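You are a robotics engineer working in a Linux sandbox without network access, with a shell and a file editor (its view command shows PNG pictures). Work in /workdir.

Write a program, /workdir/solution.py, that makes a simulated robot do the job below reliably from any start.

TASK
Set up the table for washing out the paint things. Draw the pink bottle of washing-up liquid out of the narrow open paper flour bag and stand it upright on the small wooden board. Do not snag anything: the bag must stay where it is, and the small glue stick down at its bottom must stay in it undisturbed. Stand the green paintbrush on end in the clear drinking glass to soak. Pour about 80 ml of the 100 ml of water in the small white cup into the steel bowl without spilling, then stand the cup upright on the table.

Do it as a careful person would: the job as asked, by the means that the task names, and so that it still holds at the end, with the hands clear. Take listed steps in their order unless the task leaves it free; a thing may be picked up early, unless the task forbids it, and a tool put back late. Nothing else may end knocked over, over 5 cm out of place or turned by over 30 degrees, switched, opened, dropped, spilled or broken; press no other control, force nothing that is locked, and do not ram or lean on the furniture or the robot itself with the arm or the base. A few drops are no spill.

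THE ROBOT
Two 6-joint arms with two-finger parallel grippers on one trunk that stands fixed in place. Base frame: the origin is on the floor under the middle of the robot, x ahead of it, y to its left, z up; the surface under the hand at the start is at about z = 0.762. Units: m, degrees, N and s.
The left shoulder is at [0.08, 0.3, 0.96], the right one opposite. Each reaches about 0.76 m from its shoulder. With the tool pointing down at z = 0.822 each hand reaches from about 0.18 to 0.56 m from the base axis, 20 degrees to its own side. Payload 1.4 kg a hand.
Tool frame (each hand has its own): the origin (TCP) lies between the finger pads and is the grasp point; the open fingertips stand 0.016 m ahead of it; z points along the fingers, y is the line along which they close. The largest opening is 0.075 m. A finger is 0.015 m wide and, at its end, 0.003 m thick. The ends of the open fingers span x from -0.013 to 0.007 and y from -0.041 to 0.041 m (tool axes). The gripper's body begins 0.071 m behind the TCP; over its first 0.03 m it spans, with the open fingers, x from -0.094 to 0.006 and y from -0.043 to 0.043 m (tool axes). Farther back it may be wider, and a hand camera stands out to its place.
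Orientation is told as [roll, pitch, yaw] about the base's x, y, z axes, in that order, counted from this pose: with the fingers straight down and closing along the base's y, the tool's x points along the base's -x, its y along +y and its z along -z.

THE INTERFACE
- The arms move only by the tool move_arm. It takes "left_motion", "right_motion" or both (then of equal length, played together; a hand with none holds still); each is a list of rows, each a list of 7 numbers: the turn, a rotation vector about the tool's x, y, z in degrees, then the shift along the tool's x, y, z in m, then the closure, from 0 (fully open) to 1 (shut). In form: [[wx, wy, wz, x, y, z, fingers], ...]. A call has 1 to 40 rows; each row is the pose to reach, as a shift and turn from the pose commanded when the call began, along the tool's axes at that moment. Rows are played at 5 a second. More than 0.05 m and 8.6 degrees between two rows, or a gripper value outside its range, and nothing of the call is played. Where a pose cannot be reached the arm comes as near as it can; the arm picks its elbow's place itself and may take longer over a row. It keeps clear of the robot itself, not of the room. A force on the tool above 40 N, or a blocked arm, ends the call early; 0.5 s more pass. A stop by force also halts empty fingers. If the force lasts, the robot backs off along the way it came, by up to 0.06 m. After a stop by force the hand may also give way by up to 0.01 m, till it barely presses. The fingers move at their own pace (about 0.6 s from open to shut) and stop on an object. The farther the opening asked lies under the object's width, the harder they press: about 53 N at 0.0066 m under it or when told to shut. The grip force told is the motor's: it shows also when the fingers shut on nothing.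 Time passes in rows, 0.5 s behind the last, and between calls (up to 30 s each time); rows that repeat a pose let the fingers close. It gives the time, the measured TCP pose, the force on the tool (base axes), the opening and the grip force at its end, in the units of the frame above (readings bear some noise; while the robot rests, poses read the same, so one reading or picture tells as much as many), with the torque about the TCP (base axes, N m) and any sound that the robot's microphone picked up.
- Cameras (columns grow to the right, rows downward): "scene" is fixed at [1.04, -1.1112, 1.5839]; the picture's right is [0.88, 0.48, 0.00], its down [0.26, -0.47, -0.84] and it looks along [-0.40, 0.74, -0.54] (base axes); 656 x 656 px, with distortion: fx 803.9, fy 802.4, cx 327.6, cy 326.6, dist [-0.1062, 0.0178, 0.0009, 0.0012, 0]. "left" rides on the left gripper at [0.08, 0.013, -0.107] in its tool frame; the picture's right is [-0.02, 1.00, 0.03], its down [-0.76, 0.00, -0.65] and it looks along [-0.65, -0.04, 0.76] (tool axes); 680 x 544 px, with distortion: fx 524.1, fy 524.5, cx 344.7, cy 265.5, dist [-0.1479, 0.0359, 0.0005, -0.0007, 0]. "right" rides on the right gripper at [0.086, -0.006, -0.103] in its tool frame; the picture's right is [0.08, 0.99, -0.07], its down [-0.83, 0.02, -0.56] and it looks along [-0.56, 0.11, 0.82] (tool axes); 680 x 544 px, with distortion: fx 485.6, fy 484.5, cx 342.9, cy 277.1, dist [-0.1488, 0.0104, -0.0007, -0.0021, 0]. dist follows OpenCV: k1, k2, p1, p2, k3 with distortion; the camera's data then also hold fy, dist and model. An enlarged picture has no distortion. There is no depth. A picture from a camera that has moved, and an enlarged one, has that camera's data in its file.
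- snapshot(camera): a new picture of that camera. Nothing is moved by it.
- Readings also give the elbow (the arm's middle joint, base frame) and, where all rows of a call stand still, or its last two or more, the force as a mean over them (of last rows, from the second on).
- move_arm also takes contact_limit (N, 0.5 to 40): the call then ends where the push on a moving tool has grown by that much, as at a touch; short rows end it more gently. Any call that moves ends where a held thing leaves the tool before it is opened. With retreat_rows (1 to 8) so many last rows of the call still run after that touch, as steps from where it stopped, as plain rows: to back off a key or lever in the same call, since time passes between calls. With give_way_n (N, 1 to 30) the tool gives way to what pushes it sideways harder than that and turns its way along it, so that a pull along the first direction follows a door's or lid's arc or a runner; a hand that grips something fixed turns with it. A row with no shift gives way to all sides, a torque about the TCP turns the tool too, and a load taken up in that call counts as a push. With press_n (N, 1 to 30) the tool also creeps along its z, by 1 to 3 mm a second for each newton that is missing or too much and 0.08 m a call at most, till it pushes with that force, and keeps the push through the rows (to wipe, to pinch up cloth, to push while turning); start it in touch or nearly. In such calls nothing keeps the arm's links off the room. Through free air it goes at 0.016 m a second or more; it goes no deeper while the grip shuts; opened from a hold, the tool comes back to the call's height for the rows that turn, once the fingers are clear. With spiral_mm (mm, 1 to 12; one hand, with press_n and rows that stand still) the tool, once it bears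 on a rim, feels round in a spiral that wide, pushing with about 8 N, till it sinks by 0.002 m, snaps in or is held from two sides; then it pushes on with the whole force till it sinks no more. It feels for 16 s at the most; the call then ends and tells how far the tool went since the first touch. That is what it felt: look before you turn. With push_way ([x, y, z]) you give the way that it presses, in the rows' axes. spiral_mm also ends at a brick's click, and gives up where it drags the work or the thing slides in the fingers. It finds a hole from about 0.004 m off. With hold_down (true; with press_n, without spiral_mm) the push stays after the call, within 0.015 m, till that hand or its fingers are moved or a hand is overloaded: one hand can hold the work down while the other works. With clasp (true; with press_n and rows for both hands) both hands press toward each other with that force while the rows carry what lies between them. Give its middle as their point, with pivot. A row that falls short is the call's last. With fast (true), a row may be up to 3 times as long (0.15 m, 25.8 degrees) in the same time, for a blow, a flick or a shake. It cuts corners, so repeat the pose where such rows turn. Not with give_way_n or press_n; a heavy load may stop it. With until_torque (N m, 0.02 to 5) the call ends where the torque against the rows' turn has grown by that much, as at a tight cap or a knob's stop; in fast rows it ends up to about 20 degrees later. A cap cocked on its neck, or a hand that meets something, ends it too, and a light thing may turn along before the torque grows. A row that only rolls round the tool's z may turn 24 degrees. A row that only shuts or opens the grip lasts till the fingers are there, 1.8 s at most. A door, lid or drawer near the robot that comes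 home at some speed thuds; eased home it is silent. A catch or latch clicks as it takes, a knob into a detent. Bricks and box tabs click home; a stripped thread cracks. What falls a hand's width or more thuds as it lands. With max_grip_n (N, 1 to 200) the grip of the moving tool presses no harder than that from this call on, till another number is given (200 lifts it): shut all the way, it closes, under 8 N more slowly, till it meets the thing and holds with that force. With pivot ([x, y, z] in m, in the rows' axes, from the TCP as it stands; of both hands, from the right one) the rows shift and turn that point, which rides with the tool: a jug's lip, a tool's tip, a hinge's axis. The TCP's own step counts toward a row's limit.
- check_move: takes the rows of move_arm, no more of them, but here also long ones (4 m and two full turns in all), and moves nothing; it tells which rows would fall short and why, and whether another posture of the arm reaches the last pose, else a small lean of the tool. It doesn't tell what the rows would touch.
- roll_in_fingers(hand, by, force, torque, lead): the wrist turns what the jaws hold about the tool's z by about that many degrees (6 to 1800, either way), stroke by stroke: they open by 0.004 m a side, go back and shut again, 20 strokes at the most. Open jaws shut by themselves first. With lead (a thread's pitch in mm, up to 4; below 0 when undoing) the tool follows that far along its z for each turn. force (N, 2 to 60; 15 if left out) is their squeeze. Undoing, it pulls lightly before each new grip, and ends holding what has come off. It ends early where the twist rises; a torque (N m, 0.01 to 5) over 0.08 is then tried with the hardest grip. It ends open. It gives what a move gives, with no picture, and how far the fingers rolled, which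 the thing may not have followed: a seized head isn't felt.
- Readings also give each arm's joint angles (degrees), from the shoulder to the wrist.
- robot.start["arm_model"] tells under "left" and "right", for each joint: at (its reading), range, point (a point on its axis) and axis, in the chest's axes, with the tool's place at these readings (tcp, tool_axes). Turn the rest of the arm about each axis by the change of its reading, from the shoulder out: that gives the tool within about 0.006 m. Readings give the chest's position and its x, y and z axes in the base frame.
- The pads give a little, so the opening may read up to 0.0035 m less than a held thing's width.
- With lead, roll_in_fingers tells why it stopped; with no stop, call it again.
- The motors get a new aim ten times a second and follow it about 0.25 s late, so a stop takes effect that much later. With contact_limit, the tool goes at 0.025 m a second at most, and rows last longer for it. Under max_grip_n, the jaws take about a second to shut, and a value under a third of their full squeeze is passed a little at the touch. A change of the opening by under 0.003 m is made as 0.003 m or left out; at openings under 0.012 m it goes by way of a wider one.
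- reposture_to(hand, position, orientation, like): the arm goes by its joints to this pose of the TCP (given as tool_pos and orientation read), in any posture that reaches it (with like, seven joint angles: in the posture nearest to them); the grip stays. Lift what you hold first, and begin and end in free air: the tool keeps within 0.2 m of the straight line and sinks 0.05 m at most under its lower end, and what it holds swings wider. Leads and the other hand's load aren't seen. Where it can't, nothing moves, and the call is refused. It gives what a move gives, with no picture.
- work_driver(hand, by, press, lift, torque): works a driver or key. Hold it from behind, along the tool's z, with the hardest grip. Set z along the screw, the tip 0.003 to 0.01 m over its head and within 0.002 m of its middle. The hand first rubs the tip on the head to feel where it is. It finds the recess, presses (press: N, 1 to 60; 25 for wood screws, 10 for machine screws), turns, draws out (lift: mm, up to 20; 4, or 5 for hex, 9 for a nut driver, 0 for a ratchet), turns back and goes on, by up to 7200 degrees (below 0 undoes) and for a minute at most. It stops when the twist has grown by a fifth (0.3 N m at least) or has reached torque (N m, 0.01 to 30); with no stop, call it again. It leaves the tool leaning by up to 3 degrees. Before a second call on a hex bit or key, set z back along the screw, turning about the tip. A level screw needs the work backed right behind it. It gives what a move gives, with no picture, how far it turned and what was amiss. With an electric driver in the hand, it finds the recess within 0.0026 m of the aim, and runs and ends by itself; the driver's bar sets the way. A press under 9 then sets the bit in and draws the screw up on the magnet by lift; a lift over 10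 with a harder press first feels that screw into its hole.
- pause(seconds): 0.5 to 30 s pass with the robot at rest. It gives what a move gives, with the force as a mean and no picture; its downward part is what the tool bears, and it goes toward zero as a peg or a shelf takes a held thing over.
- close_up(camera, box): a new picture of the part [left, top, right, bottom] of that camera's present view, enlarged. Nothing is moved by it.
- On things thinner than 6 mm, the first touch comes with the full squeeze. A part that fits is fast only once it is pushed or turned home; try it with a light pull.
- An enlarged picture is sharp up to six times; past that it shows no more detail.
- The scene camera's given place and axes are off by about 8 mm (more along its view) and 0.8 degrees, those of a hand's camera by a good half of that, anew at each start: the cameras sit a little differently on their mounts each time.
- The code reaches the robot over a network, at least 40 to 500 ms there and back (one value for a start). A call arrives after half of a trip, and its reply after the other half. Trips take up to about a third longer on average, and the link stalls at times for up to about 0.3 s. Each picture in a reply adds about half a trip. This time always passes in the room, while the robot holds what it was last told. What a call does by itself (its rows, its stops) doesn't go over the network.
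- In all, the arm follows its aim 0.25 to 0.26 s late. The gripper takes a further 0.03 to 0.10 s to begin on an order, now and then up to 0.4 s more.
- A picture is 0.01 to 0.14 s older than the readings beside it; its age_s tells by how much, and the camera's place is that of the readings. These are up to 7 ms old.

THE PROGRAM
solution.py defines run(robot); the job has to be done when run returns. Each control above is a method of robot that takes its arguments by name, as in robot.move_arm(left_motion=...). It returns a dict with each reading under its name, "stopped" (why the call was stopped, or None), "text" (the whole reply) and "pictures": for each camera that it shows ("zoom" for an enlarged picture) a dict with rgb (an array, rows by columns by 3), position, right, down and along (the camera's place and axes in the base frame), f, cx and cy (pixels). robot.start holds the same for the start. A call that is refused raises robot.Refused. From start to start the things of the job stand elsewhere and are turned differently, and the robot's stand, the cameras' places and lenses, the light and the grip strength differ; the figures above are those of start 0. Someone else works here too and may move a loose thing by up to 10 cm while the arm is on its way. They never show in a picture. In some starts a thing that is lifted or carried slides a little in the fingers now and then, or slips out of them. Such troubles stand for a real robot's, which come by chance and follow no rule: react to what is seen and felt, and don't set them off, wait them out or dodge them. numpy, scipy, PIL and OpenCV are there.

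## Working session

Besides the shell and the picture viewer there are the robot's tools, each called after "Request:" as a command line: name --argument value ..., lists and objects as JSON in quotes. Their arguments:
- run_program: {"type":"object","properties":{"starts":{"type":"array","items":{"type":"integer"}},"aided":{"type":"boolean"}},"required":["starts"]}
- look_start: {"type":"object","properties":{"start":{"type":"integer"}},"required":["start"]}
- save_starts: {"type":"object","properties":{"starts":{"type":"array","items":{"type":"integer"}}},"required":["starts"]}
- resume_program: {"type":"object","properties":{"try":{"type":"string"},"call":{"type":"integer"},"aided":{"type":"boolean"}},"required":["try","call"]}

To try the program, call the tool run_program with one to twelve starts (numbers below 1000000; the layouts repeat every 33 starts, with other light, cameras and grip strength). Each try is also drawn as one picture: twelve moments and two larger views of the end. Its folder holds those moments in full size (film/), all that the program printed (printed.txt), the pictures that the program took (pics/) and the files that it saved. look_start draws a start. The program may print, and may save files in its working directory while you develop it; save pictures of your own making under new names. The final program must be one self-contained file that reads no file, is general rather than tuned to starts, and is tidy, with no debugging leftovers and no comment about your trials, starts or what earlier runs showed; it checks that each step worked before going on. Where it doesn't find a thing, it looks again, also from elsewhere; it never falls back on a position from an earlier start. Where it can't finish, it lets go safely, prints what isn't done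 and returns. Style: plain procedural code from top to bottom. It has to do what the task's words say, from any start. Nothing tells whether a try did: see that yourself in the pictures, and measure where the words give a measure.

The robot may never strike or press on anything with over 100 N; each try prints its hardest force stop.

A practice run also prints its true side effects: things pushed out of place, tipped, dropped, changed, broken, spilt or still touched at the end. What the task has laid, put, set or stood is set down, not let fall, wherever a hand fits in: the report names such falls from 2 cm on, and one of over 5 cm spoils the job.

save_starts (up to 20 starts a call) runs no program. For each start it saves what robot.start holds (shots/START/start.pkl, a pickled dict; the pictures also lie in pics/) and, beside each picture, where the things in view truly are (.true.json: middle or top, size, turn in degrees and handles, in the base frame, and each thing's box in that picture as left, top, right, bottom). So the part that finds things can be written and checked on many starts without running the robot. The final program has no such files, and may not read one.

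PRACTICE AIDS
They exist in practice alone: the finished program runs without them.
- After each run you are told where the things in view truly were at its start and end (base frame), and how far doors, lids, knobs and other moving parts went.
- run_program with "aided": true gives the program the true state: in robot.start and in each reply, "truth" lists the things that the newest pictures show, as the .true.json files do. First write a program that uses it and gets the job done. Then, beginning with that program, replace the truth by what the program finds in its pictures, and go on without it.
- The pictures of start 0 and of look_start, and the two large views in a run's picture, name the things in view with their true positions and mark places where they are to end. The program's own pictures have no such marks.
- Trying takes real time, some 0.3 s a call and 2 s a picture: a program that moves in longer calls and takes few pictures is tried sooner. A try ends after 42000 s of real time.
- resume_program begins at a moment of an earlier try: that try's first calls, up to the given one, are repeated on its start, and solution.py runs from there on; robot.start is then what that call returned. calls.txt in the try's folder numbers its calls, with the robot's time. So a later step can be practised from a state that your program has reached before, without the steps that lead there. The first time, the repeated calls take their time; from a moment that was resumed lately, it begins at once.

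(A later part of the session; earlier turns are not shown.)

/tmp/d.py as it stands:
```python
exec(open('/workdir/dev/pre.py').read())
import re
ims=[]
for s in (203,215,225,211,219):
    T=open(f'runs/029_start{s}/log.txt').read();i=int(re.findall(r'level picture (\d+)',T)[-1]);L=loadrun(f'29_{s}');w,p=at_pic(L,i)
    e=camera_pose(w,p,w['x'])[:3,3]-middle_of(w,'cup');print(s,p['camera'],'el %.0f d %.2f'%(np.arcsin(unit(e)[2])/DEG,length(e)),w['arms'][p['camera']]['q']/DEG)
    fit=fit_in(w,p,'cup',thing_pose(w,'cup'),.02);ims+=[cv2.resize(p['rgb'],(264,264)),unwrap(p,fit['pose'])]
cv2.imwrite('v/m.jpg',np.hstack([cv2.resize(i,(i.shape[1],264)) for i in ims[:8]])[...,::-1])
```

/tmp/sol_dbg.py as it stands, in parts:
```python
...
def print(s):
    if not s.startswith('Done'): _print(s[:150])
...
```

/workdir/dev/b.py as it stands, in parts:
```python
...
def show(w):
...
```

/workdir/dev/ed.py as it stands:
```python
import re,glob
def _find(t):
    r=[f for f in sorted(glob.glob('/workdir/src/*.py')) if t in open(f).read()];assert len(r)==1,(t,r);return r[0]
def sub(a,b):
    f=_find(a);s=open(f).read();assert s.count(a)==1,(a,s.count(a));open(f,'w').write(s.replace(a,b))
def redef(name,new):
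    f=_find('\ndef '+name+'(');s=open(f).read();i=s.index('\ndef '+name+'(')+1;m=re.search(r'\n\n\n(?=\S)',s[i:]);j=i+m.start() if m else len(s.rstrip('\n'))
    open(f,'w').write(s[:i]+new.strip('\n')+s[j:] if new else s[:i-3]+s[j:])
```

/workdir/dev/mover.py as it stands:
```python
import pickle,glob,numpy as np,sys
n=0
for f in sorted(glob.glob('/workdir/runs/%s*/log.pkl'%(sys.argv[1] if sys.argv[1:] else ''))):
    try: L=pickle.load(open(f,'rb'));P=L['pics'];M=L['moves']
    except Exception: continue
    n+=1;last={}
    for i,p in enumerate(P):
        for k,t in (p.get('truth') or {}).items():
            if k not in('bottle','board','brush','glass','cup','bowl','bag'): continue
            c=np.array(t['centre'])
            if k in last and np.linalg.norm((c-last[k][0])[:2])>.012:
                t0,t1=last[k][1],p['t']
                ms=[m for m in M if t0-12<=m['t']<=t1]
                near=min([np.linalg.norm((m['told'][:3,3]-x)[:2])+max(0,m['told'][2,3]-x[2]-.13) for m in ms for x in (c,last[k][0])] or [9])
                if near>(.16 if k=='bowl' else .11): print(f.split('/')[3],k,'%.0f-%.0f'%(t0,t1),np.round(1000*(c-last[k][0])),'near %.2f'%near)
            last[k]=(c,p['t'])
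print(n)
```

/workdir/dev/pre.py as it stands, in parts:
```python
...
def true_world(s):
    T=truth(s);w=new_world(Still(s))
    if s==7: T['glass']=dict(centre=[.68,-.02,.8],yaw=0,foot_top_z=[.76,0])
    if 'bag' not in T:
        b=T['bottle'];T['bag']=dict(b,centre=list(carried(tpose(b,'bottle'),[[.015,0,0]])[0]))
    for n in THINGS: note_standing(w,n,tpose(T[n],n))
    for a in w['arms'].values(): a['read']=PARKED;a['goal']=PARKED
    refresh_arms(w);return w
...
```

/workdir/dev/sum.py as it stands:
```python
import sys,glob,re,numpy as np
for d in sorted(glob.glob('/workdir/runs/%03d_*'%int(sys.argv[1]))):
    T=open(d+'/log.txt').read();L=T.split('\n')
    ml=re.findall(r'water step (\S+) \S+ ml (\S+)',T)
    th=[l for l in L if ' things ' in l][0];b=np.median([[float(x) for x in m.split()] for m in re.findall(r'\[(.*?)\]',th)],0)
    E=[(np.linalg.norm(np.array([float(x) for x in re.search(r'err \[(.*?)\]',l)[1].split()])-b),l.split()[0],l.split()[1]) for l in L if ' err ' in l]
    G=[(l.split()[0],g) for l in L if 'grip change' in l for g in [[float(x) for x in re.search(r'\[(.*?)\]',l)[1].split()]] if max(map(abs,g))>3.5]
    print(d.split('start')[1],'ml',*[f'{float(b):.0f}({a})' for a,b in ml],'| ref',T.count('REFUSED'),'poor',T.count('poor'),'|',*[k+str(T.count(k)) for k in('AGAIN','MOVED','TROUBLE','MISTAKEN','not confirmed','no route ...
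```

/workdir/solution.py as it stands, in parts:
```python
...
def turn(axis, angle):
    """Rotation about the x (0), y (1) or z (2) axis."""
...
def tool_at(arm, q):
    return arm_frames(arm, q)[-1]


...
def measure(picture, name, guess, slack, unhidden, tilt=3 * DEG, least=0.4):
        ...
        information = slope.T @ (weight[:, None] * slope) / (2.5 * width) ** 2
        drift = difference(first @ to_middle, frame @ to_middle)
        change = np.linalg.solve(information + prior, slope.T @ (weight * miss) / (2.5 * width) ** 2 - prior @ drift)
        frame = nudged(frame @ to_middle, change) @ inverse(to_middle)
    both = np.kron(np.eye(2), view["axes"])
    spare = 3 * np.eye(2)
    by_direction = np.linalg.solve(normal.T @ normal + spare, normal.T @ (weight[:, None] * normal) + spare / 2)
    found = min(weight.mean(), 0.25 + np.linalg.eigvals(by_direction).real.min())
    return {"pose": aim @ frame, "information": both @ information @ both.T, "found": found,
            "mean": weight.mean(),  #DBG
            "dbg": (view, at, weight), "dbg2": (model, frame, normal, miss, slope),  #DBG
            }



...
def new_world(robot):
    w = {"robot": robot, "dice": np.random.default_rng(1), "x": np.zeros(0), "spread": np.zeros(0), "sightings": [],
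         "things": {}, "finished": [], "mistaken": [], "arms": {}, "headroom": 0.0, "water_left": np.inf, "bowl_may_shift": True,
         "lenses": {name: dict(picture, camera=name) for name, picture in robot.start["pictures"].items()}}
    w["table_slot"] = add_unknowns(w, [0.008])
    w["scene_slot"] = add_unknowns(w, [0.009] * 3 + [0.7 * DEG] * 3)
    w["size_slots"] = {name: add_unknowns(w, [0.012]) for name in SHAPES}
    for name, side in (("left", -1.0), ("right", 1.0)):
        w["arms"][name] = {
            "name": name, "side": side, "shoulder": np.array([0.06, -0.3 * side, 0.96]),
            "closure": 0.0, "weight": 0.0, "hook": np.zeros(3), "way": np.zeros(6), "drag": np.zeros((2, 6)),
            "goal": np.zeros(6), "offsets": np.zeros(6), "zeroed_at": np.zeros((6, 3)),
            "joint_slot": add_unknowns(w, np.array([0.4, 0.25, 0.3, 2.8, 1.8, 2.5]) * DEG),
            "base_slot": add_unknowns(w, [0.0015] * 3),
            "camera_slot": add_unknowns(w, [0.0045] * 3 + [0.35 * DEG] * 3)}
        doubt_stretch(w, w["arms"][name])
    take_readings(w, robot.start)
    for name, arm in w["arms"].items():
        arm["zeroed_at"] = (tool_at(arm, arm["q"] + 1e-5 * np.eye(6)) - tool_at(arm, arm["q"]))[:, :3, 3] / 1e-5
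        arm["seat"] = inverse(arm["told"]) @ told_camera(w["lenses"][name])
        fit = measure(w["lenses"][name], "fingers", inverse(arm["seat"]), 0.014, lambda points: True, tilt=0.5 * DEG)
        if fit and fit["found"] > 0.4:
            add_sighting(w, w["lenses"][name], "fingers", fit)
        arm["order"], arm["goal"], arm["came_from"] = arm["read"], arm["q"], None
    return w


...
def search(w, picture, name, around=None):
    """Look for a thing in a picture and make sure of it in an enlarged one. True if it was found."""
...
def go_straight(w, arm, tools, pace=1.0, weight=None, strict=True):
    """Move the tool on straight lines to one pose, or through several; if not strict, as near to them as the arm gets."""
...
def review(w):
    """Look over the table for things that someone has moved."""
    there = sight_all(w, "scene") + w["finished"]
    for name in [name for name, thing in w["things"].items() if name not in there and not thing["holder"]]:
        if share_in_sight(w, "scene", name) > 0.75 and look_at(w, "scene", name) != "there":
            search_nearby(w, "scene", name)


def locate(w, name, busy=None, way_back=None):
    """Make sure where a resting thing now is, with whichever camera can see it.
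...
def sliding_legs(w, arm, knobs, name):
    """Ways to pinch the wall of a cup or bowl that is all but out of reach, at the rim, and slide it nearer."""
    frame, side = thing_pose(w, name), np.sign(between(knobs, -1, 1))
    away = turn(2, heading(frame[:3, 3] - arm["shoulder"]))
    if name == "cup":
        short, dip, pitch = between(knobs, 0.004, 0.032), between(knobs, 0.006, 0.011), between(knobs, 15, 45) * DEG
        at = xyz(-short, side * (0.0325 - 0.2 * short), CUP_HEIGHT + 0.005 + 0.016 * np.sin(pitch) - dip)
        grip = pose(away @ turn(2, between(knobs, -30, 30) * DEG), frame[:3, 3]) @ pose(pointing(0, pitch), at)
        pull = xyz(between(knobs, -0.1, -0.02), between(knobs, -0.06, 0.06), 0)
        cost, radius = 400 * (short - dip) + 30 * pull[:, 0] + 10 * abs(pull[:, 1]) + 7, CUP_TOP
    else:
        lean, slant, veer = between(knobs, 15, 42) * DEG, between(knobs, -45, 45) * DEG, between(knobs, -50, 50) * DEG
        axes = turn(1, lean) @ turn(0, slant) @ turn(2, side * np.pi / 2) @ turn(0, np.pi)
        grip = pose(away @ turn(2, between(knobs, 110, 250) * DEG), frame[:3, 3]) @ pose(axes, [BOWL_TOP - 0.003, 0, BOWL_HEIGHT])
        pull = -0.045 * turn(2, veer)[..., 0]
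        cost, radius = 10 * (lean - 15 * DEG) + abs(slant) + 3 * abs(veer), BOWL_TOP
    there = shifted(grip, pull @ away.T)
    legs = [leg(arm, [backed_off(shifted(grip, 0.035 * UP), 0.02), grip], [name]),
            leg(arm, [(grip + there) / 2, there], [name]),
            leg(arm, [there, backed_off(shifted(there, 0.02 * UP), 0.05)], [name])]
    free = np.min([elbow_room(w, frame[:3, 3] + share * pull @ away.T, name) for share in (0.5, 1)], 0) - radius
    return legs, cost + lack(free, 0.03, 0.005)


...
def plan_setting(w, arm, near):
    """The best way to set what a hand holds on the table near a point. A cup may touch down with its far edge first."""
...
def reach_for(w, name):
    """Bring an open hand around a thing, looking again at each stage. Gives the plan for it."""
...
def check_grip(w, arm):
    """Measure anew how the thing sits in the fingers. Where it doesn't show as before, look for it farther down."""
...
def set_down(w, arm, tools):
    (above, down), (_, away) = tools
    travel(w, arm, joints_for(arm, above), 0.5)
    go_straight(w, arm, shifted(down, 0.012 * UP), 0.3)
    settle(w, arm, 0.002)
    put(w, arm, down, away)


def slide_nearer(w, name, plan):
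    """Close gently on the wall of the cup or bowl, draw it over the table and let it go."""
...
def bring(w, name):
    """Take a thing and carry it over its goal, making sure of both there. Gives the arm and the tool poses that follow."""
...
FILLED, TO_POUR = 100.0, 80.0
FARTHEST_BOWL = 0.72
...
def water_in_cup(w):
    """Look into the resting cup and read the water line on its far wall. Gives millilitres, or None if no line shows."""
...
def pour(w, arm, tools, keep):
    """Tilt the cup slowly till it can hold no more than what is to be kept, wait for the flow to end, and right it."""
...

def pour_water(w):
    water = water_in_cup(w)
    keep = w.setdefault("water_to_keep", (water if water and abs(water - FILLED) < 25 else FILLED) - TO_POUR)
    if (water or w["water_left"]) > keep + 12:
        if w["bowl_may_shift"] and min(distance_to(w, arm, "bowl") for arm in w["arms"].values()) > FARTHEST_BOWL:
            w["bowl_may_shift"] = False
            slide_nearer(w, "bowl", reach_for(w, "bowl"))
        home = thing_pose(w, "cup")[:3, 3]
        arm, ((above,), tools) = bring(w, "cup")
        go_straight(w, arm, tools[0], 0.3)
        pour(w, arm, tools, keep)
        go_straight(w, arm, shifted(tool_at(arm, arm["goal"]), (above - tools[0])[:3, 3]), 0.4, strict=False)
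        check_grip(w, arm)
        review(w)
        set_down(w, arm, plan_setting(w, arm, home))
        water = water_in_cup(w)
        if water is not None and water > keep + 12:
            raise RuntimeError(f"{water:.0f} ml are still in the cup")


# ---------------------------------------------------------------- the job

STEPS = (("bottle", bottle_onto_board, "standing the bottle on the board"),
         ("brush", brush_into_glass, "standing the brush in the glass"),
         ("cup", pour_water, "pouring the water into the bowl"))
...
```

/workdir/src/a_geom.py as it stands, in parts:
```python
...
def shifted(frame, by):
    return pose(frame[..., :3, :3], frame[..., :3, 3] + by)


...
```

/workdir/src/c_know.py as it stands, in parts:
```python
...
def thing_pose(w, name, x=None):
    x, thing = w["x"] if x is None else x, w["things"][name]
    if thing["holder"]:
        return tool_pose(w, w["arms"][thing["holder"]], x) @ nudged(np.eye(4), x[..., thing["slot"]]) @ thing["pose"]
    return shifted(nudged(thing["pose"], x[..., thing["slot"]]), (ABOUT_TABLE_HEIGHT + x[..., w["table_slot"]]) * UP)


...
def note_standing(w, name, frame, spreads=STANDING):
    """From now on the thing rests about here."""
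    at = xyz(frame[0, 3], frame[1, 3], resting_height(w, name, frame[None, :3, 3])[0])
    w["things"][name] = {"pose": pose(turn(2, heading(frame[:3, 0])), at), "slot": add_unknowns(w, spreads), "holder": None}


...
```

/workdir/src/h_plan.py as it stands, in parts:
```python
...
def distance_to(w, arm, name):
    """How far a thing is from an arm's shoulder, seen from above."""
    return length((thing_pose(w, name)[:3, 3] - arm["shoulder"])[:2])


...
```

Request:
run_program --starts '[209,218,204,214,216,217,220,221,222,223,224,227]' --aided true

```text
start 209: the program ran to its end; ended at 405 s after 236 calls; force stops 0; side effects: none; picture: runs/032_start209/film.png
truly, at the start (base frame, m): washing-up liquid middle [0.608, 0.222, 0.875], turned -93.0 degrees; breakfast board middle [0.486, 0.351, 0.765], turned -10.0 degrees; paintbrush middle [0.436, 0.14, 0.766], turned -96.0 degrees; glass top [0.601, 0.059, 0.768], turned 21.0 degrees; paint cup middle [0.336, -0.277, 0.789], turned -96.0 degrees; steel bowl middle [0.697, -0.2, 0.805], turned -148.0 degrees; bag of flour middle [0.607, 0.207, 0.853], turned -93.0 degrees; glass middle [0.601, 0.059, 0.807], turned 21.0 degrees
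truly, at the end (base frame, m): washing-up liquid middle [0.489, 0.354, 0.884], turned -78.0 degrees; breakfast board middle [0.486, 0.351, 0.765], turned -10.0 degrees; paintbrush middle [0.629, 0.051, 0.859], turned 158.0 degrees; glass top [0.601, 0.059, 0.768], turned 21.0 degrees; paint cup middle [0.336, -0.275, 0.789], turned -86.0 degrees; steel bowl middle [0.697, -0.2, 0.805], turned -148.0 degrees; wall table top [1.588, 0.005, 0.759], turned -89.0 degrees; bag of flour middle [0.607, 0.207, 0.853], turned -93.0 degrees

start 218: the program ran to its end; ended at 360 s after 307 calls; force stops 0; side effects: none; picture: runs/032_start218/film.png
truly, at the start (base frame, m): washing-up liquid middle [0.639, 0.053, 0.871], turned -95.0 degrees; breakfast board middle [0.698, 0.234, 0.762], turned 51.0 degrees; paintbrush middle [0.428, -0.122, 0.762], turned -126.0 degrees; glass top [0.607, -0.083, 0.765], turned -162.0 degrees; paint cup middle [0.398, -0.452, 0.786], turned -85.0 degrees; steel bowl middle [0.719, -0.368, 0.802], turned 11.0 degrees; glass middle [0.607, -0.083, 0.804], turned -162.0 degrees; bag of flour middle [0.637, 0.038, 0.85], turned -95.0 degrees
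truly, at the end (base frame, m): washing-up liquid middle [0.703, 0.231, 0.88], turned -77.0 degrees; breakfast board middle [0.698, 0.234, 0.762], turned 51.0 degrees; paintbrush middle [0.636, -0.081, 0.856], turned -180.0 degrees; glass top [0.607, -0.083, 0.765], turned -162.0 degrees; paint cup middle [0.398, -0.452, 0.786], turned -123.0 degrees; steel bowl middle [0.719, -0.368, 0.802], turned 11.0 degrees; wall table top [1.541, -0.103, 0.756], turned -91.0 degrees
Trouble: the left arm was stopped (stopped in row 4 (left hand): the held thing left the tool; the commanded pose is now the measured one).

start 204: the program ran to its end; ended at 363 s after 250 calls; force stops 0; side effects: none; picture: runs/032_start204/film.png
truly, at the start (base frame, m): washing-up liquid middle [0.547, 0.151, 0.871], turned -87.0 degrees; breakfast board middle [0.577, 0.33, 0.762], turned 15.0 degrees; paintbrush middle [0.344, 0.04, 0.762], turned 17.0 degrees; glass top [0.356, -0.333, 0.765], turned -38.0 degrees; paint cup middle [0.687, -0.027, 0.786], turned -80.0 degrees; steel bowl middle [0.661, -0.271, 0.802], turned 29.0 degrees; glass middle [0.356, -0.333, 0.804], turned -38.0 degrees; bag of flour middle [0.548, 0.136, 0.85], turned -87.0 degrees
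truly, at the end (base frame, m): washing-up liquid middle [0.58, 0.33, 0.88], turned -65.0 degrees; breakfast board middle [0.577, 0.33, 0.762], turned 15.0 degrees; paintbrush middle [0.367, -0.307, 0.855], turned -118.0 degrees; paint cup middle [0.69, -0.029, 0.786], turned -80.0 degrees; steel bowl middle [0.661, -0.271, 0.802], turned 29.0 degrees; wall table top [1.541, 0.093, 0.756], turned -83.0 degrees; glass middle [0.356, -0.333, 0.804], turned -38.0 degrees; bag of flour middle [0.548, 0.136, 0.85], turned -87.0 degrees

start 214: the program ran to its end; ended at 313 s after 244 calls; force stops 0; side effects: none; picture: runs/032_start214/film.png
truly, at the start (base frame, m): washing-up liquid middle [0.639, 0.137, 0.876], turned -89.0 degrees; breakfast board middle [0.602, 0.41, 0.766], turned 98.0 degrees; paintbrush middle [0.561, -0.045, 0.767], turned 112.0 degrees; glass top [0.48, -0.254, 0.769], turned 42.0 degrees; paint cup middle [0.678, -0.087, 0.79], turned -8.0 degrees; steel bowl middle [0.688, -0.307, 0.806], turned 80.0 degrees; glass middle [0.48, -0.254, 0.808], turned 42.0 degrees; bag of flour middle [0.64, 0.122, 0.854], turned -89.0 degrees
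truly, at the end (base frame, m): washing-up liquid middle [0.606, 0.408, 0.885], turned -63.0 degrees; breakfast board middle [0.602, 0.41, 0.766], turned 98.0 degrees; paintbrush middle [0.51, -0.25, 0.86], turned 179.0 degrees; glass top [0.48, -0.254, 0.769], turned 42.0 degrees; paint cup middle [0.68, -0.087, 0.79], turned 2.0 degrees; steel bowl middle [0.688, -0.307, 0.806], turned 80.0 degrees; wall table top [1.588, 0.071, 0.76], turned -86.0 degrees; glass middle [0.48, -0.254, 0.808], turned 42.0 degrees

start 216: the program ran to its end; ended at 400 s after 278 calls; force stops 0; side effects: none; picture: runs/032_start216/film.png
truly, at the start (base frame, m): washing-up liquid middle [0.766, 0.041, 0.884], turned -139.0 degrees; breakfast board middle [0.785, 0.269, 0.775], turned -77.0 degrees; paintbrush middle [0.6, 0.13, 0.775], turned -68.0 degrees; glass top [0.394, -0.062, 0.778], turned 107.0 degrees; paint cup middle [0.702, -0.176, 0.799], turned -18.0 degrees; steel bowl middle [0.477, -0.267, 0.815], turned 18.0 degrees; glass middle [0.394, -0.062, 0.817], turned 107.0 degrees; bag of flour middle [0.754, 0.031, 0.863], turned -139.0 degrees
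truly, at the end (base frame, m): washing-up liquid middle [0.791, 0.269, 0.893], turned -118.0 degrees; breakfast board middle [0.785, 0.269, 0.775], turned -77.0 degrees; paintbrush middle [0.385, -0.09, 0.868], turned 72.0 degrees; glass top [0.394, -0.062, 0.778], turned 107.0 degrees; paint cup middle [0.701, -0.175, 0.799], turned -17.0 degrees; steel bowl middle [0.477, -0.267, 0.815], turned 18.0 degrees; wall table top [1.324, -0.787, 0.769], turned -135.0 degrees; glass middle [0.394, -0.062, 0.817], turned 107.0 degrees

start 217: the program ran to its end; ended at 407 s after 228 calls; force stops 0; side effects: none; picture: runs/032_start217/film.png
truly, at the start (base frame, m): washing-up liquid middle [0.587, -0.018, 0.877], turned -89.0 degrees; breakfast board middle [0.43, 0.199, 0.767], turned 8.0 degrees; paintbrush middle [0.523, -0.166, 0.768], turned 178.0 degrees; glass top [0.695, -0.097, 0.77], turned 11.0 degrees; paint cup middle [0.356, -0.379, 0.791], turned -54.0 degrees; steel bowl middle [0.627, -0.448, 0.807], turned 132.0 degrees; bag of flour middle [0.587, -0.033, 0.855], turned -89.0 degrees; glass middle [0.695, -0.097, 0.809], turned 11.0 degrees
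truly, at the end (base frame, m): washing-up liquid middle [0.429, 0.202, 0.886], turned -62.0 degrees; breakfast board middle [0.43, 0.199, 0.767], turned 8.0 degrees; paintbrush middle [0.725, -0.107, 0.87], turned 152.0 degrees; glass top [0.695, -0.097, 0.77], turned 11.0 degrees; paint cup middle [0.356, -0.379, 0.791], turned -95.0 degrees; steel bowl middle [0.627, -0.448, 0.807], turned 132.0 degrees; wall table top [1.576, 0.03, 0.761], turned -85.0 degrees

start 220: the program ran to its end; ended at 307 s after 240 calls; force stops 0; side effects: none; picture: runs/032_start220/film.png
truly, at the start (base frame, m): washing-up liquid middle [0.587, 0.159, 0.882], turned -85.0 degrees; breakfast board middle [0.6, 0.372, 0.773], turned 171.0 degrees; paintbrush middle [0.383, -0.092, 0.773], turned -108.0 degrees; glass top [0.568, -0.012, 0.776], turned -174.0 degrees; paint cup middle [0.436, -0.265, 0.797], turned -134.0 degrees; steel bowl middle [0.702, -0.253, 0.813], turned 76.0 degrees; bag of flour middle [0.589, 0.144, 0.861], turned -85.0 degrees; glass middle [0.568, -0.012, 0.815], turned -174.0 degrees
truly, at the end (base frame, m): washing-up liquid middle [0.604, 0.372, 0.891], turned -63.0 degrees; breakfast board middle [0.6, 0.372, 0.773], turned 171.0 degrees; paintbrush middle [0.594, 0.001, 0.868], turned -161.0 degrees; glass top [0.568, -0.012, 0.776], turned -174.0 degrees; paint cup middle [0.439, -0.262, 0.797], turned -106.0 degrees; steel bowl middle [0.702, -0.253, 0.813], turned 76.0 degrees; wall table top [1.548, 0.17, 0.767], turned -81.0 degrees; bag of flour middle [0.589, 0.144, 0.861], turned -85.0 degrees

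start 221: the program ran to its end; ended at 376 s after 252 calls; force stops 0; side effects: none; picture: runs/032_start221/film.png
truly, at the start (base frame, m): washing-up liquid middle [0.609, -0.008, 0.872], turned -88.0 degrees; breakfast board middle [0.6, 0.129, 0.763], turned -71.0 degrees; paintbrush middle [0.496, -0.212, 0.763], turned 41.0 degrees; glass top [0.413, -0.422, 0.766], turned 74.0 degrees; paint cup middle [0.661, -0.183, 0.787], turned -55.0 degrees; steel bowl middle [0.669, -0.407, 0.803], turned 70.0 degrees; glass middle [0.413, -0.422, 0.805], turned 74.0 degrees; bag of flour middle [0.609, -0.023, 0.851], turned -88.0 degrees
truly, at the end (base frame, m): washing-up liquid middle [0.601, 0.132, 0.881], turned -79.0 degrees; breakfast board middle [0.6, 0.129, 0.763], turned -71.0 degrees; paintbrush middle [0.414, -0.45, 0.856], turned 94.0 degrees; paint cup middle [0.663, -0.182, 0.787], turned -34.0 degrees; steel bowl middle [0.669, -0.407, 0.803], turned 70.0 degrees; wall table top [1.598, 0.06, 0.757], turned -85.0 degrees; glass middle [0.413, -0.422, 0.805], turned 74.0 degrees

start 222: the program ran to its end; ended at 302 s after 236 calls; force stops 0; side effects: none; picture: runs/032_start222/film.png
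truly, at the start (base frame, m): washing-up liquid middle [0.554, -0.043, 0.874], turned -92.0 degrees; breakfast board middle [0.387, 0.163, 0.764], turned -158.0 degrees; paintbrush middle [0.354, -0.06, 0.765], turned -140.0 degrees; glass top [0.574, -0.207, 0.767], turned -17.0 degrees; paint cup middle [0.377, -0.493, 0.789], turned 7.0 degrees; steel bowl middle [0.626, -0.408, 0.805], turned 55.0 degrees; glass middle [0.574, -0.207, 0.807], turned -17.0 degrees; bag of flour middle [0.554, -0.058, 0.852], turned -92.0 degrees
truly, at the end (base frame, m): washing-up liquid middle [0.386, 0.165, 0.883], turned -66.0 degrees; breakfast board middle [0.387, 0.162, 0.764], turned -158.0 degrees; paintbrush middle [0.602, -0.204, 0.858], turned -175.0 degrees; glass top [0.574, -0.207, 0.767], turned -17.0 degrees; paint cup middle [0.379, -0.491, 0.789], turned -25.0 degrees; steel bowl middle [0.626, -0.408, 0.805], turned 55.0 degrees; wall table top [1.546, -0.005, 0.759], turned -88.0 degrees; glass middle [0.574, -0.207, 0.807], turned -17.0 degrees; bag of flour middle [0.554, -0.058, 0.852], turned -92.0 degrees

start 223: the program ran to its end; ended at 366 s after 250 calls; force stops 0; side effects: none; picture: runs/032_start223/film.png
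truly, at the start (base frame, m): washing-up liquid middle [0.605, 0.103, 0.874], turned -94.0 degrees; breakfast board middle [0.706, 0.275, 0.764], turned 61.0 degrees; paintbrush middle [0.411, 0.025, 0.765], turned -99.0 degrees; paint cup middle [0.329, -0.393, 0.789], turned -107.0 degrees; steel bowl middle [0.64, -0.331, 0.805], turned 23.0 degrees; bag of flour middle [0.604, 0.088, 0.852], turned -94.0 degrees; glass middle [0.715, 0.015, 0.807], turned -18.0 degrees
truly, at the end (base frame, m): washing-up liquid middle [0.706, 0.273, 0.883], turned -74.0 degrees; breakfast board middle [0.706, 0.275, 0.764], turned 61.0 degrees; paintbrush middle [0.744, 0.012, 0.859], turned 174.0 degrees; glass top [0.715, 0.015, 0.767], turned -18.0 degrees; paint cup middle [0.331, -0.393, 0.789], turned -140.0 degrees; steel bowl middle [0.64, -0.331, 0.805], turned 23.0 degrees; wall table top [1.582, -0.114, 0.759], turned -91.0 degrees

start 224: the program ran to its end; ended at 334 s after 245 calls; force stops 0; side effects: none; picture: runs/032_start224/film.png
truly, at the start (base frame, m): washing-up liquid middle [0.69, 0.094, 0.87], turned -94.0 degrees; breakfast board middle [0.573, 0.297, 0.761], turned 87.0 degrees; paintbrush middle [0.44, 0.062, 0.761], turned -143.0 degrees; glass top [0.734, -0.071, 0.764], turned -95.0 degrees; paint cup middle [0.376, -0.353, 0.785], turned -136.0 degrees; steel bowl middle [0.677, -0.303, 0.801], turned 165.0 degrees; bag of flour middle [0.689, 0.079, 0.849], turned -94.0 degrees; glass middle [0.734, -0.071, 0.803], turned -95.0 degrees
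truly, at the end (base frame, m): washing-up liquid middle [0.574, 0.295, 0.88], turned -77.0 degrees; breakfast board middle [0.573, 0.297, 0.761], turned 87.0 degrees; paintbrush middle [0.76, -0.084, 0.854], turned 152.0 degrees; glass top [0.734, -0.071, 0.764], turned -95.0 degrees; paint cup middle [0.377, -0.352, 0.785], turned -176.0 degrees; steel bowl middle [0.677, -0.303, 0.801], turned 165.0 degrees; wall table top [1.587, -0.04, 0.755], turned -90.0 degrees

start 227: the program ran to its end; ended at 577 s after 333 calls; force stops 0; side effects: none; picture: runs/032_start227/film.png
truly, at the start (base frame, m): washing-up liquid middle [0.635, 0.021, 0.884], turned -85.0 degrees; breakfast board middle [0.63, 0.195, 0.774], turned -84.0 degrees; paintbrush middle [0.452, -0.129, 0.775], turned 28.0 degrees; glass top [0.747, -0.056, 0.777], turned -61.0 degrees; paint cup middle [0.567, -0.435, 0.799], turned 19.0 degrees; steel bowl middle [0.831, -0.317, 0.815], turned 50.0 degrees; bag of flour middle [0.637, 0.006, 0.862], turned -85.0 degrees; glass middle [0.747, -0.056, 0.817], turned -61.0 degrees
truly, at the end (base frame, m): washing-up liquid middle [0.632, 0.194, 0.893], turned -73.0 degrees; breakfast board middle [0.63, 0.195, 0.774], turned -84.0 degrees; paintbrush middle [0.764, -0.081, 0.871], turned 129.0 degrees; glass top [0.747, -0.056, 0.777], turned -61.0 degrees; paint cup middle [0.568, -0.432, 0.799], turned -28.0 degrees; steel bowl middle [0.784, -0.325, 0.815], turned 47.0 degrees; wall table top [1.636, -0.057, 0.768], turned -81.0 degrees
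```

```bash
cd /workdir; python3 dev/sum.py 32; grep -h "pour psi" runs/032_*/log.txt | cut -c1-90; ./lg 32_218 0 130 | grep -B4 -A1 '!!' | sed 's/off \[[^]]*\]//' | cut -c1-150; ./lg 32_227 340 420 | grep -A4 "plan bowl"; python3 dev/mover.py 032
```

```text
204 ml 99(0.19) 18(0.17) | ref 0 poor 6 | not confirmed1 | err 332:grip:4 276:grip:4 | slides
209 ml 99(0.18) 8(0.10) | ref 2 poor 3 | | err 116:grip:4 128:down:4 | slides
214 ml 99(0.18) 18(0.16) | ref 2 poor 4 | | err 74:draw:4 77:draw:4 | slides
216 ml 99(0.20) 21(0.17) | ref 1 poor 3 | | err 110:draw:12 113:draw:8 | slides 202:-4,0,-1
217 ml 99(0.19) 19(0.20) | ref 1 poor 3 | | err 362:poured:9 354:grip:9 | slides 212:-4,2,1
218 ml 99(0.18) 19(0.12) | ref 0 poor 13 | TROUBLE1 | err 144:grip:7 154:down:7 | slides
220 ml 99(0.16) 22(0.13) | ref 1 poor 8 | not confirmed1 | err 138:at:4 145:grip:3 | slides
221 ml 99(0.19) 18(0.20) | ref 2 poor 9 | not confirmed1 | err 331:poured:8 317:grip:7 | slides
222 ml 99(0.18) 19(0.16) | ref 0 poor 12 | | err 240:grip:5 234:grip:5 | slides 152:-4,0,0
223 ml 99(0.20) 18(0.13) | ref 0 poor 4 | | err 319:grip:5 324:poured:5 | slides
224 ml 99(0.20) 16(0.20) | ref 2 poor 3 | | err 295:poured:5 276:grip:4 | slides
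227 ml 99(0.17) 19(0.19) | ref 2 poor 4 | not confirmed1 relay1 slide1 | err 381:pinched:17 388:slid:11 | slides
287   pour psi -51 lip [ 1.5 -1.8 113.6] 78.49 grip [ 0.8 -2.8 21.6] pitch 37
317   pour psi -53 lip [ -6.5 -2.2 121.6] 63.19 grip [-3.4 0.1 22.2] pitch 42
237   pour psi 48 lip [-11.4 -8.7 137.1] 106.81 grip [ 0. 0.6 20.8] pitch 40
322   pour psi 34 lip [ 1.5 2. 109.4] 65.30 grip [-0.6 0.3 22.6] pitch 41
324   pour psi -40 lip [ 2.6 -4.3 106. ] 61.92 grip [-0.9 0.2 20.2] pitch 43
290   pour psi 55 lip [-19.4 -4.5 145.3] 97.96 grip [-1.7 -4.4 21.4] pitch 38
242   pour psi -52 lip [ -9.8 1.1 119.4] 98.13 grip [ 2. 3.2 22. ] pitch 40
290   pour psi 48 lip [ -8.8 -9.6 137.2] 106.76 grip [ 0.4 1. 20.6] pitch 42
236   pour psi -45 lip [ -3.1 7.7 126. ] 110.88 grip [-2.3 -1.1 18.9] pitch 40
294   pour psi -41 lip [ -2.2 2.9 123.1] 81.07 grip [ 0.1 -0.3 22.1] pitch 43
265   pour psi -50 lip [ -2. -2. 116.6] 61.28 grip [-2.4 -1.2 21.3] pitch 41
479   pour psi -72 lip [-51.4 10.8 148.3] 113.10 grip [-5.5 -6.9 28.4] pitch 34
 26 things bag [-3 1 0] bowl [-2 -1 0] board [-2 -3 0] bottle [-2 -3 0] cup [-2 -1 0] brush [-2 -2 1] glass [-2 -1 0]
 26 == bottle_onto_board
 31 plan bottle left 2.05 direct [ 22.6 39.7 95.3 -35.9 89. 0.2]
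 55 at grip  gap 46.0 #26 err [-0.5 -2.1 1. ] tilt 0 0 bag [0.637, 0.038, 0.85] 0
 62 !! ['stopped in row 4 (left hand): the held thing left the tool; the commanded pose is now the measured one']
 62 TROUBLE bottle_onto_board the left arm was stopped (stopped in row 4 (left hand): the held thing left the tool; the commanded pose is now the meas
341 plan bowl right 4.87 slide [ -0.1 72. 36.9 21.7 64.7 -64.5]
370 at wall off [ 0.3 -0.3 -0. -0.1 0.1 -0.1] gap 75.0 #99 err [-1.7 2. 1. ] tilt 0 0
381 pinched off [ -5. -1.1 -14.4 0.4 2.4 -0.5] gap 4.7 #100 err [ 5.3 12. -6. ] tilt 10 0
388 slid off [ -6.5 -3.4 -11.9 0.3 2.1 -0.9] gap 4.9 #101 err [-4.3 6.2 -4.8] tilt 9 0
402 plan cup right 13.39 direct [-25.8 51.5 87.5 7. 42.7 -46.8]
12
```

```bash
cd /workdir && sed -i 's/for s in (203,215,225,211,219)/for s in (209,218,220,224)/; s/029_/032_/; s/29_{s}/32_{s}/' /tmp/d.py && python3 /tmp/d.py; ./lg 32_209 317 405 | sed 's/off \[[^]]*\]//'
```

```text
209 right el 61 d 0.25 [ -8.41  16.2  103.04  62.49  74.63 -25.37]
218 right el 60 d 0.25 [-26.64  24.15  93.3   55.99  86.78  -9.86]
220 right el 60 d 0.29 [10.33 15.64 92.96 64.51 90.99 17.22]
224 right el 60 d 0.26 [ -4.92  12.22 108.42  54.39  95.01  23.56]
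317 pour psi -53 lip [ -6.5 -2.2 121.6] 63.19 grip [-3.4 0.1 22.2] pitch 42
325 grip change [-0.4 0.2 -0.6]  gap 63.2 #96 err [ 0.3 -0.9 1.7] tilt 17 18
338 grip change [ 0.1 -0.1 0.1]  gap 63.2 #99 err [-0.6 -0.9 1.9] tilt 40 40
347 grip change [ 0.5 -1.1 -2.3]  gap 62.1 #102 err [-0.8 -1.4 0.9] tilt 59 58
355 grip change [ 0.1 -0.1 0.1]  gap 62.1 #105 err [ 0. -1. 1.5] tilt 68 67
362 poured 66.6  gap 62.1 #106 err [ 0.1 -0.7 -0.3] tilt 67 67
375 grip change [0.4 0.4 1.3]  gap 62.1 #108 err [-0.4 -0.2 0.7] tilt 1 2
390 down  gap 60.8 #110 err [-1.2 -1.1 1.9] tilt 1 0
401 level picture 112
401 water step 0.10 8.50 ml 8.34
405 end; pictures 113 moves 122 cpu 45.21
```

View /workdir/v/m.jpg

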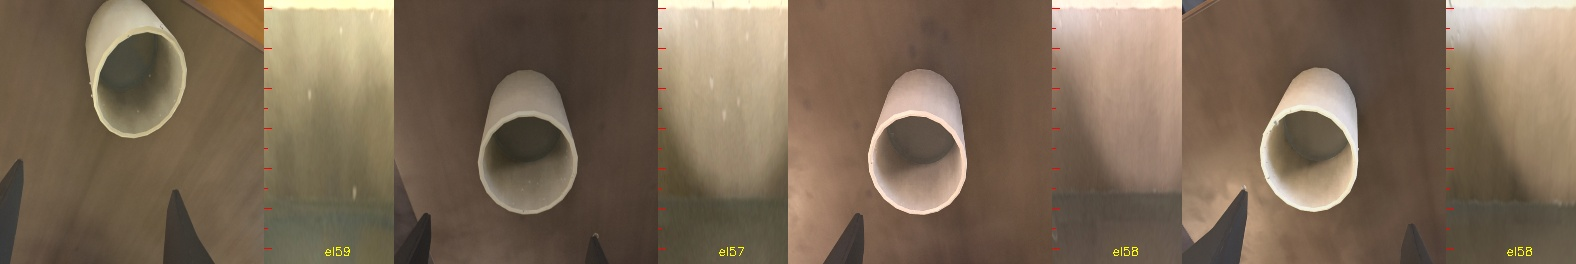

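```bash
cd /workdir && cat > /tmp/c.py <<'E'
src=open('/workdir/dev/b.py').read().split("for s in map")[0];exec(src)
for a in sys.argv[1:]:
        s,pull=map(int,a.split(':'))
        w=true_world(s);note_standing(w,'bottle',thing_pose(w,'board'));del w['things']['brush']
        note_standing(w,'bowl',shifted(thing_pose(w,'bowl'),[-pull/1000,0,0]))
        try: print(s,pull,'%.3f'%distance_to(w,w['arms']['right'],'bowl'),show(w),flush=True)
        except RuntimeError as e: print(s,pull,e)
E
(timeout 500 python3 /tmp/c.py 29:22 29:32 & timeout 500 python3 /tmp/c.py 29:27 0:0 0:25; wait) | sort; for f in runs/02[2-9]_*/log.txt runs/03*/log.txt; do grep -q "plan bowl" $f && { echo $f; grep -A6 "plan bowl" $f | head -1; grep "pinched\| slid off" $f | sed 's/off \[[^]]*\]//'; }; done
```

```text
0 0 0.735  l 4.0 slide p23 z60 sh32 by[-108.   21.] > l 1.7 slide p30 z62 sh32 by[-76.  65.] > r 13.5 direct p34 z33 sh7 psi68 off54 h153-115
0 25 0.710  r 7.5 direct p38 z22 sh7 psi-62 off51 h159-123
29 22 0.749  r 19.9 direct p34 z30 sh7 psi70 off69 h161-146
29 27 0.744  r 16.3 direct p33 z32 sh7 psi70 off60 h156-121
29 32 0.739  r 13.5 direct p34 z30 sh7 psi71 off53 h150-113
runs/022_start62/log.txt
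 47 plan bowl right 4.78 slide [ -4.5 72.5 36.5 20.1 110.1 59.6]
 81    pinched  gap 4.6 #28 err [-9.1 3.5 -7.2] tilt 10 0
 88    slid  gap 4.3 #29 err [-4. -3.9 -9. ] tilt 11 0
runs/023_start128/log.txt
 40 plan bowl right 4.81 slide [ -2.8 72.3 36.6 22.1 115.5 64.3]
 70    pinched  gap 4.4 #26 err [-8.2 10.6 -6.9] tilt 10 0
 77    slid  gap 4.2 #27 err [-7.9 0.3 -6.9] tilt 10 0
runs/023_start33/log.txt
 44 plan bowl right 1.40 slide [ -1.7 66.7 41.4 29.6 110.9 42.3]
 86    pinched  gap 4.7 #28 err [ 1.4 -7.7 0.9] tilt 1 0
 93    slid  gap 4.6 #29 err [11.1 -8.8 2. ] tilt 0 0
runs/023_start95/log.txt
 51 plan bowl right 4.78 slide [ -3.6 72.2 36.4 22. 113. 62.3]
 92    pinched  gap 3.3 #27 err [-11. -0.3 -0.8] tilt 2 0
 99    slid  gap 3.3 #28 err [-9.7 10.5 0.3] tilt 0 0
runs/026_start95/log.txt
 49 plan bowl right 4.65 slide [ -4. 72.2 36.5 21.5 112.4 60.9]
 91    pinched  gap 3.6 #27 err [-9.7 -3.8 -1.9] tilt 1 0
 99    slid  gap 3.3 #28 err [-8.5 4.9 -0.8] tilt 0 0
runs/029_start198/log.txt
312 plan bowl right 1.58 slide [ -1.8 67.2 40.8 29.5 110.7 41.9]
343    pinched  gap 6.3 #133 err [ 3.3 -3.8 -1. ] tilt 1 0
350    slid  gap 6.0 #134 err [ 8.3 -1.1 -3. ] tilt 3 0
runs/029_start227/log.txt
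348 plan bowl right 4.95 slide [ -3.1 72.4 36.8 20.3 113.1 62.7]
386    pinched  gap 3.4 #101 err [-8.5 7.9 -1.7] tilt 4 0
394    slid  gap 3.4 #102 err [-8.4 5. -2.5] tilt 4 0
runs/032_start227/log.txt
341 plan bowl right 4.87 slide [ -0.1 72. 36.9 21.7 64.7 -64.5]
381    pinched  gap 4.7 #100 err [ 5.3 12. -6. ] tilt 10 0
388    slid  gap 4.9 #101 err [-4.3 6.2 -4.8] tilt 9 0
```

```bash
cd /workdir && python3 - <<'E'
exec(open('dev/ed.py').read())
sub("pull = -0.045 * turn(2, veer)","pull = -0.04 * turn(2, veer)")
sub('''    return {"pose": aim @ frame, "information": both @ information @ both.T, "found": found,
            "mean": weight.mean(),  #DBG
            "dbg": (view, at, weight), "dbg2": (model, frame, normal, miss, slope),  #DBG
            }
''','''    return {"pose": aim @ frame, "information": both @ information @ both.T, "found": found, "mean": weight.mean(), "dbg": (view, at, weight), "dbg2": (model, frame, normal, miss, slope)}  #DBG
    return {"pose": aim @ frame, "information": both @ information @ both.T, "found": found}
''')
redef('pour_water','''
def pour_water(w):
    locate(w, "bowl")
    water = water_in_cup(w)
    keep = w.setdefault("water_to_keep", (water if water and abs(water - FILLED) < 25 else FILLED) - TO_POUR)
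    if (water or w["water_left"]) <= keep + 12:
        return
    if w["bowl_may_shift"] and min(distance_to(w, arm, "bowl") for arm in w["arms"].values()) > FARTHEST_BOWL:
        w["bowl_may_shift"] = False
        slide_nearer(w, "bowl", reach_for(w, "bowl"))
    home = thing_pose(w, "cup")[:3, 3]
    arm, ((above,), tools) = bring(w, "cup")
    go_straight(w, arm, tools[0], 0.3)
    pour(w, arm, tools, keep)
    go_straight(w, arm, shifted(tool_at(arm, arm["goal"]), (above - tools[0])[:3, 3]), 0.4, strict=False)
    check_grip(w, arm)
    review(w)
    set_down(w, arm, plan_setting(w, arm, home))
    water = water_in_cup(w)
    if water is not None:
        print(f"About {water:.0f} ml are left in the cup.")
        if water > keep + 12:
            raise RuntimeError("too little has been poured")
''')
E
cat > final.sh <<'E'
cd /workdir; python3 - <<'P'
import glob,re
s=''.join(open(f).read() for f in sorted(glob.glob('src/*.py')))
s=''.join(l for l in s.splitlines(True) if '#DBG' not in l)
s=re.sub(r'\n+(# -{20,})',r'\n\n\n\1',s);s=re.sub(r'\n{4,}','\n\n\n',s)
open('solution.py','w').write(s.rstrip('\n')+'\n')
P
python3 -m py_compile solution.py && wc -l solution.py
E
bash final.sh; python3 -m pyflakes solution.py 2>&1 | head; awk 'length>130{print FILENAME":"FNR": "length}' solution.py; grep -n "log\b\|log_\|dbg" solution.py; python3 - <<'E'
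import ast,re,builtins
s=open('/workdir/solution.py').read();t=ast.parse(s)
top=set()
for n in t.body:
    if isinstance(n,ast.FunctionDef): top.add(n.name)
    elif isinstance(n,ast.Assign): top|={x.id for tg in n.targets for x in ast.walk(tg) if isinstance(x,ast.Name)}
print('unused top',[n for n in top if len(re.findall(r'\b'+n+r'\b',s))<2])
for f in t.body:
    if isinstance(f,ast.FunctionDef):
        st={x.id for x in ast.walk(f) if isinstance(x,ast.Name) and isinstance(x.ctx,ast.Store)}|{a.arg for a in ast.walk(f) if isinstance(a,ast.arg)}|{x.name for x in ast.walk(f) if isinstance(x,(ast.FunctionDef,ast.ExceptHandler)) and x is not f}
        ld={x.id for x in ast.walk(f) if isinstance(x,ast.Name) and isinstance(x.ctx,ast.Load)}
        if st-ld-{'_'}: print(f.name,'unused',st-ld-{'_'})
        u=ld-st-top-set(dir(builtins))-{'np','cv2','Rotation'}
        if u: print(f.name,'UNDEFINED',u)
        if st&top: print(f.name,'shadows',st&top)
for k in set(re.findall(r'"(\w+)":',s)):
    if s.count(f'"{k}"')+s.count(f"'{k}'")<2: print('key once',k)
E
```

```text
2040 solution.py
python3.13: No module named pyflakes
solution.py:1422: 140
1928:    redness = np.log(5 + sample(picture["rgb"].astype(np.float32), pixels(picture, carried(frame, wall)))) @ [2, -1, -1]
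unused top []
bowl_edges unused {'eye'}
bag_edges shadows {'facing'}
finger_edges unused {'eye'}
edge_points shadows {'run'}
new_world unused {'points'}
follow shadows {'run'}
key once tilt
key once _motion
key once least
```

```bash
cd /workdir && python3 - <<'E'
exec(open('dev/ed.py').read())
def rename(fn,a,b):
    f=_find('\ndef '+fn+'(');s=open(f).read();i=s.index('\ndef '+fn+'(')+1;j=i+re.search(r'\n\n\n(?=\S)',s[i:]).start()
    open(f,'w').write(s[:i]+re.sub(r'\b'+a+r'\b',b,s[i:j])+s[j:])
rename('edge_points','run','covered');rename('follow','run','covered');rename('bag_edges','facing','in_front')
sub('''"mistaken": [], "arms": {}, "headroom": 0.0, "water_left": np.inf, "bowl_may_shift": True,
''','''"mistaken": [], "arms": {},
         "headroom": 0.0, "water_left": np.inf, "bowl_may_shift": True,
''')
E
bash final.sh; awk 'length>130{print FNR": "$0}' solution.py; grep -n "covered\|in_front" solution.py | cut -c1-140; cp -r src /tmp/src_bak22
```

```text
2041 solution.py
1423:     """The cup comes in where the hand's camera sees it over the bowl's rim. It turns about a lip from which no water runs over the hand."""
273:    in_front = ((eye - ring) * outward).sum(1) > 0
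274:    lines = [ring[k] + xyz(0, 0, [0.025, 0.165]) for k in (bearing.argmin(), bearing.argmax()) if in_front.any()]
275:    lines += [ring[k:k + 2] + 0.005 * UP for k in np.flatnonzero(in_front[:-1] & in_front[1:])]
309:        covered = np.r_[0, np.cumsum(length(np.diff(line, axis=0)))]
310:        count = int(round(covered[-1] / (radius / 16)))
311:        at = (np.arange(count) + 0.5) / max(count, 1) * covered[-1]
312:        k = np.searchsorted(covered, at)
314:        parts.append(np.broadcast_arrays(line[k] + tangent * (at - covered[k])[:, None], tangent, inside, colour))
1031:    covered = np.r_[0, np.cumsum(cost + 1e-6)]
1033:    calls = int(covered[-1] / 34) + 1
1036:        rows = int(max(min(1.5 * covered[-1] / calls, covered[-1] / calls + 4), 2 * np.ptp(weights))) + 1
1038:        at = (call + np.r_[0, np.cumsum(speed), speed.sum()] / speed.sum()) * covered[-1] / calls
1039:        postures = np.array([np.interp(at, covered, column) for column in path.T]).T
1044:        borne = np.interp(at[1:], covered[[0, -1]], weights)
```

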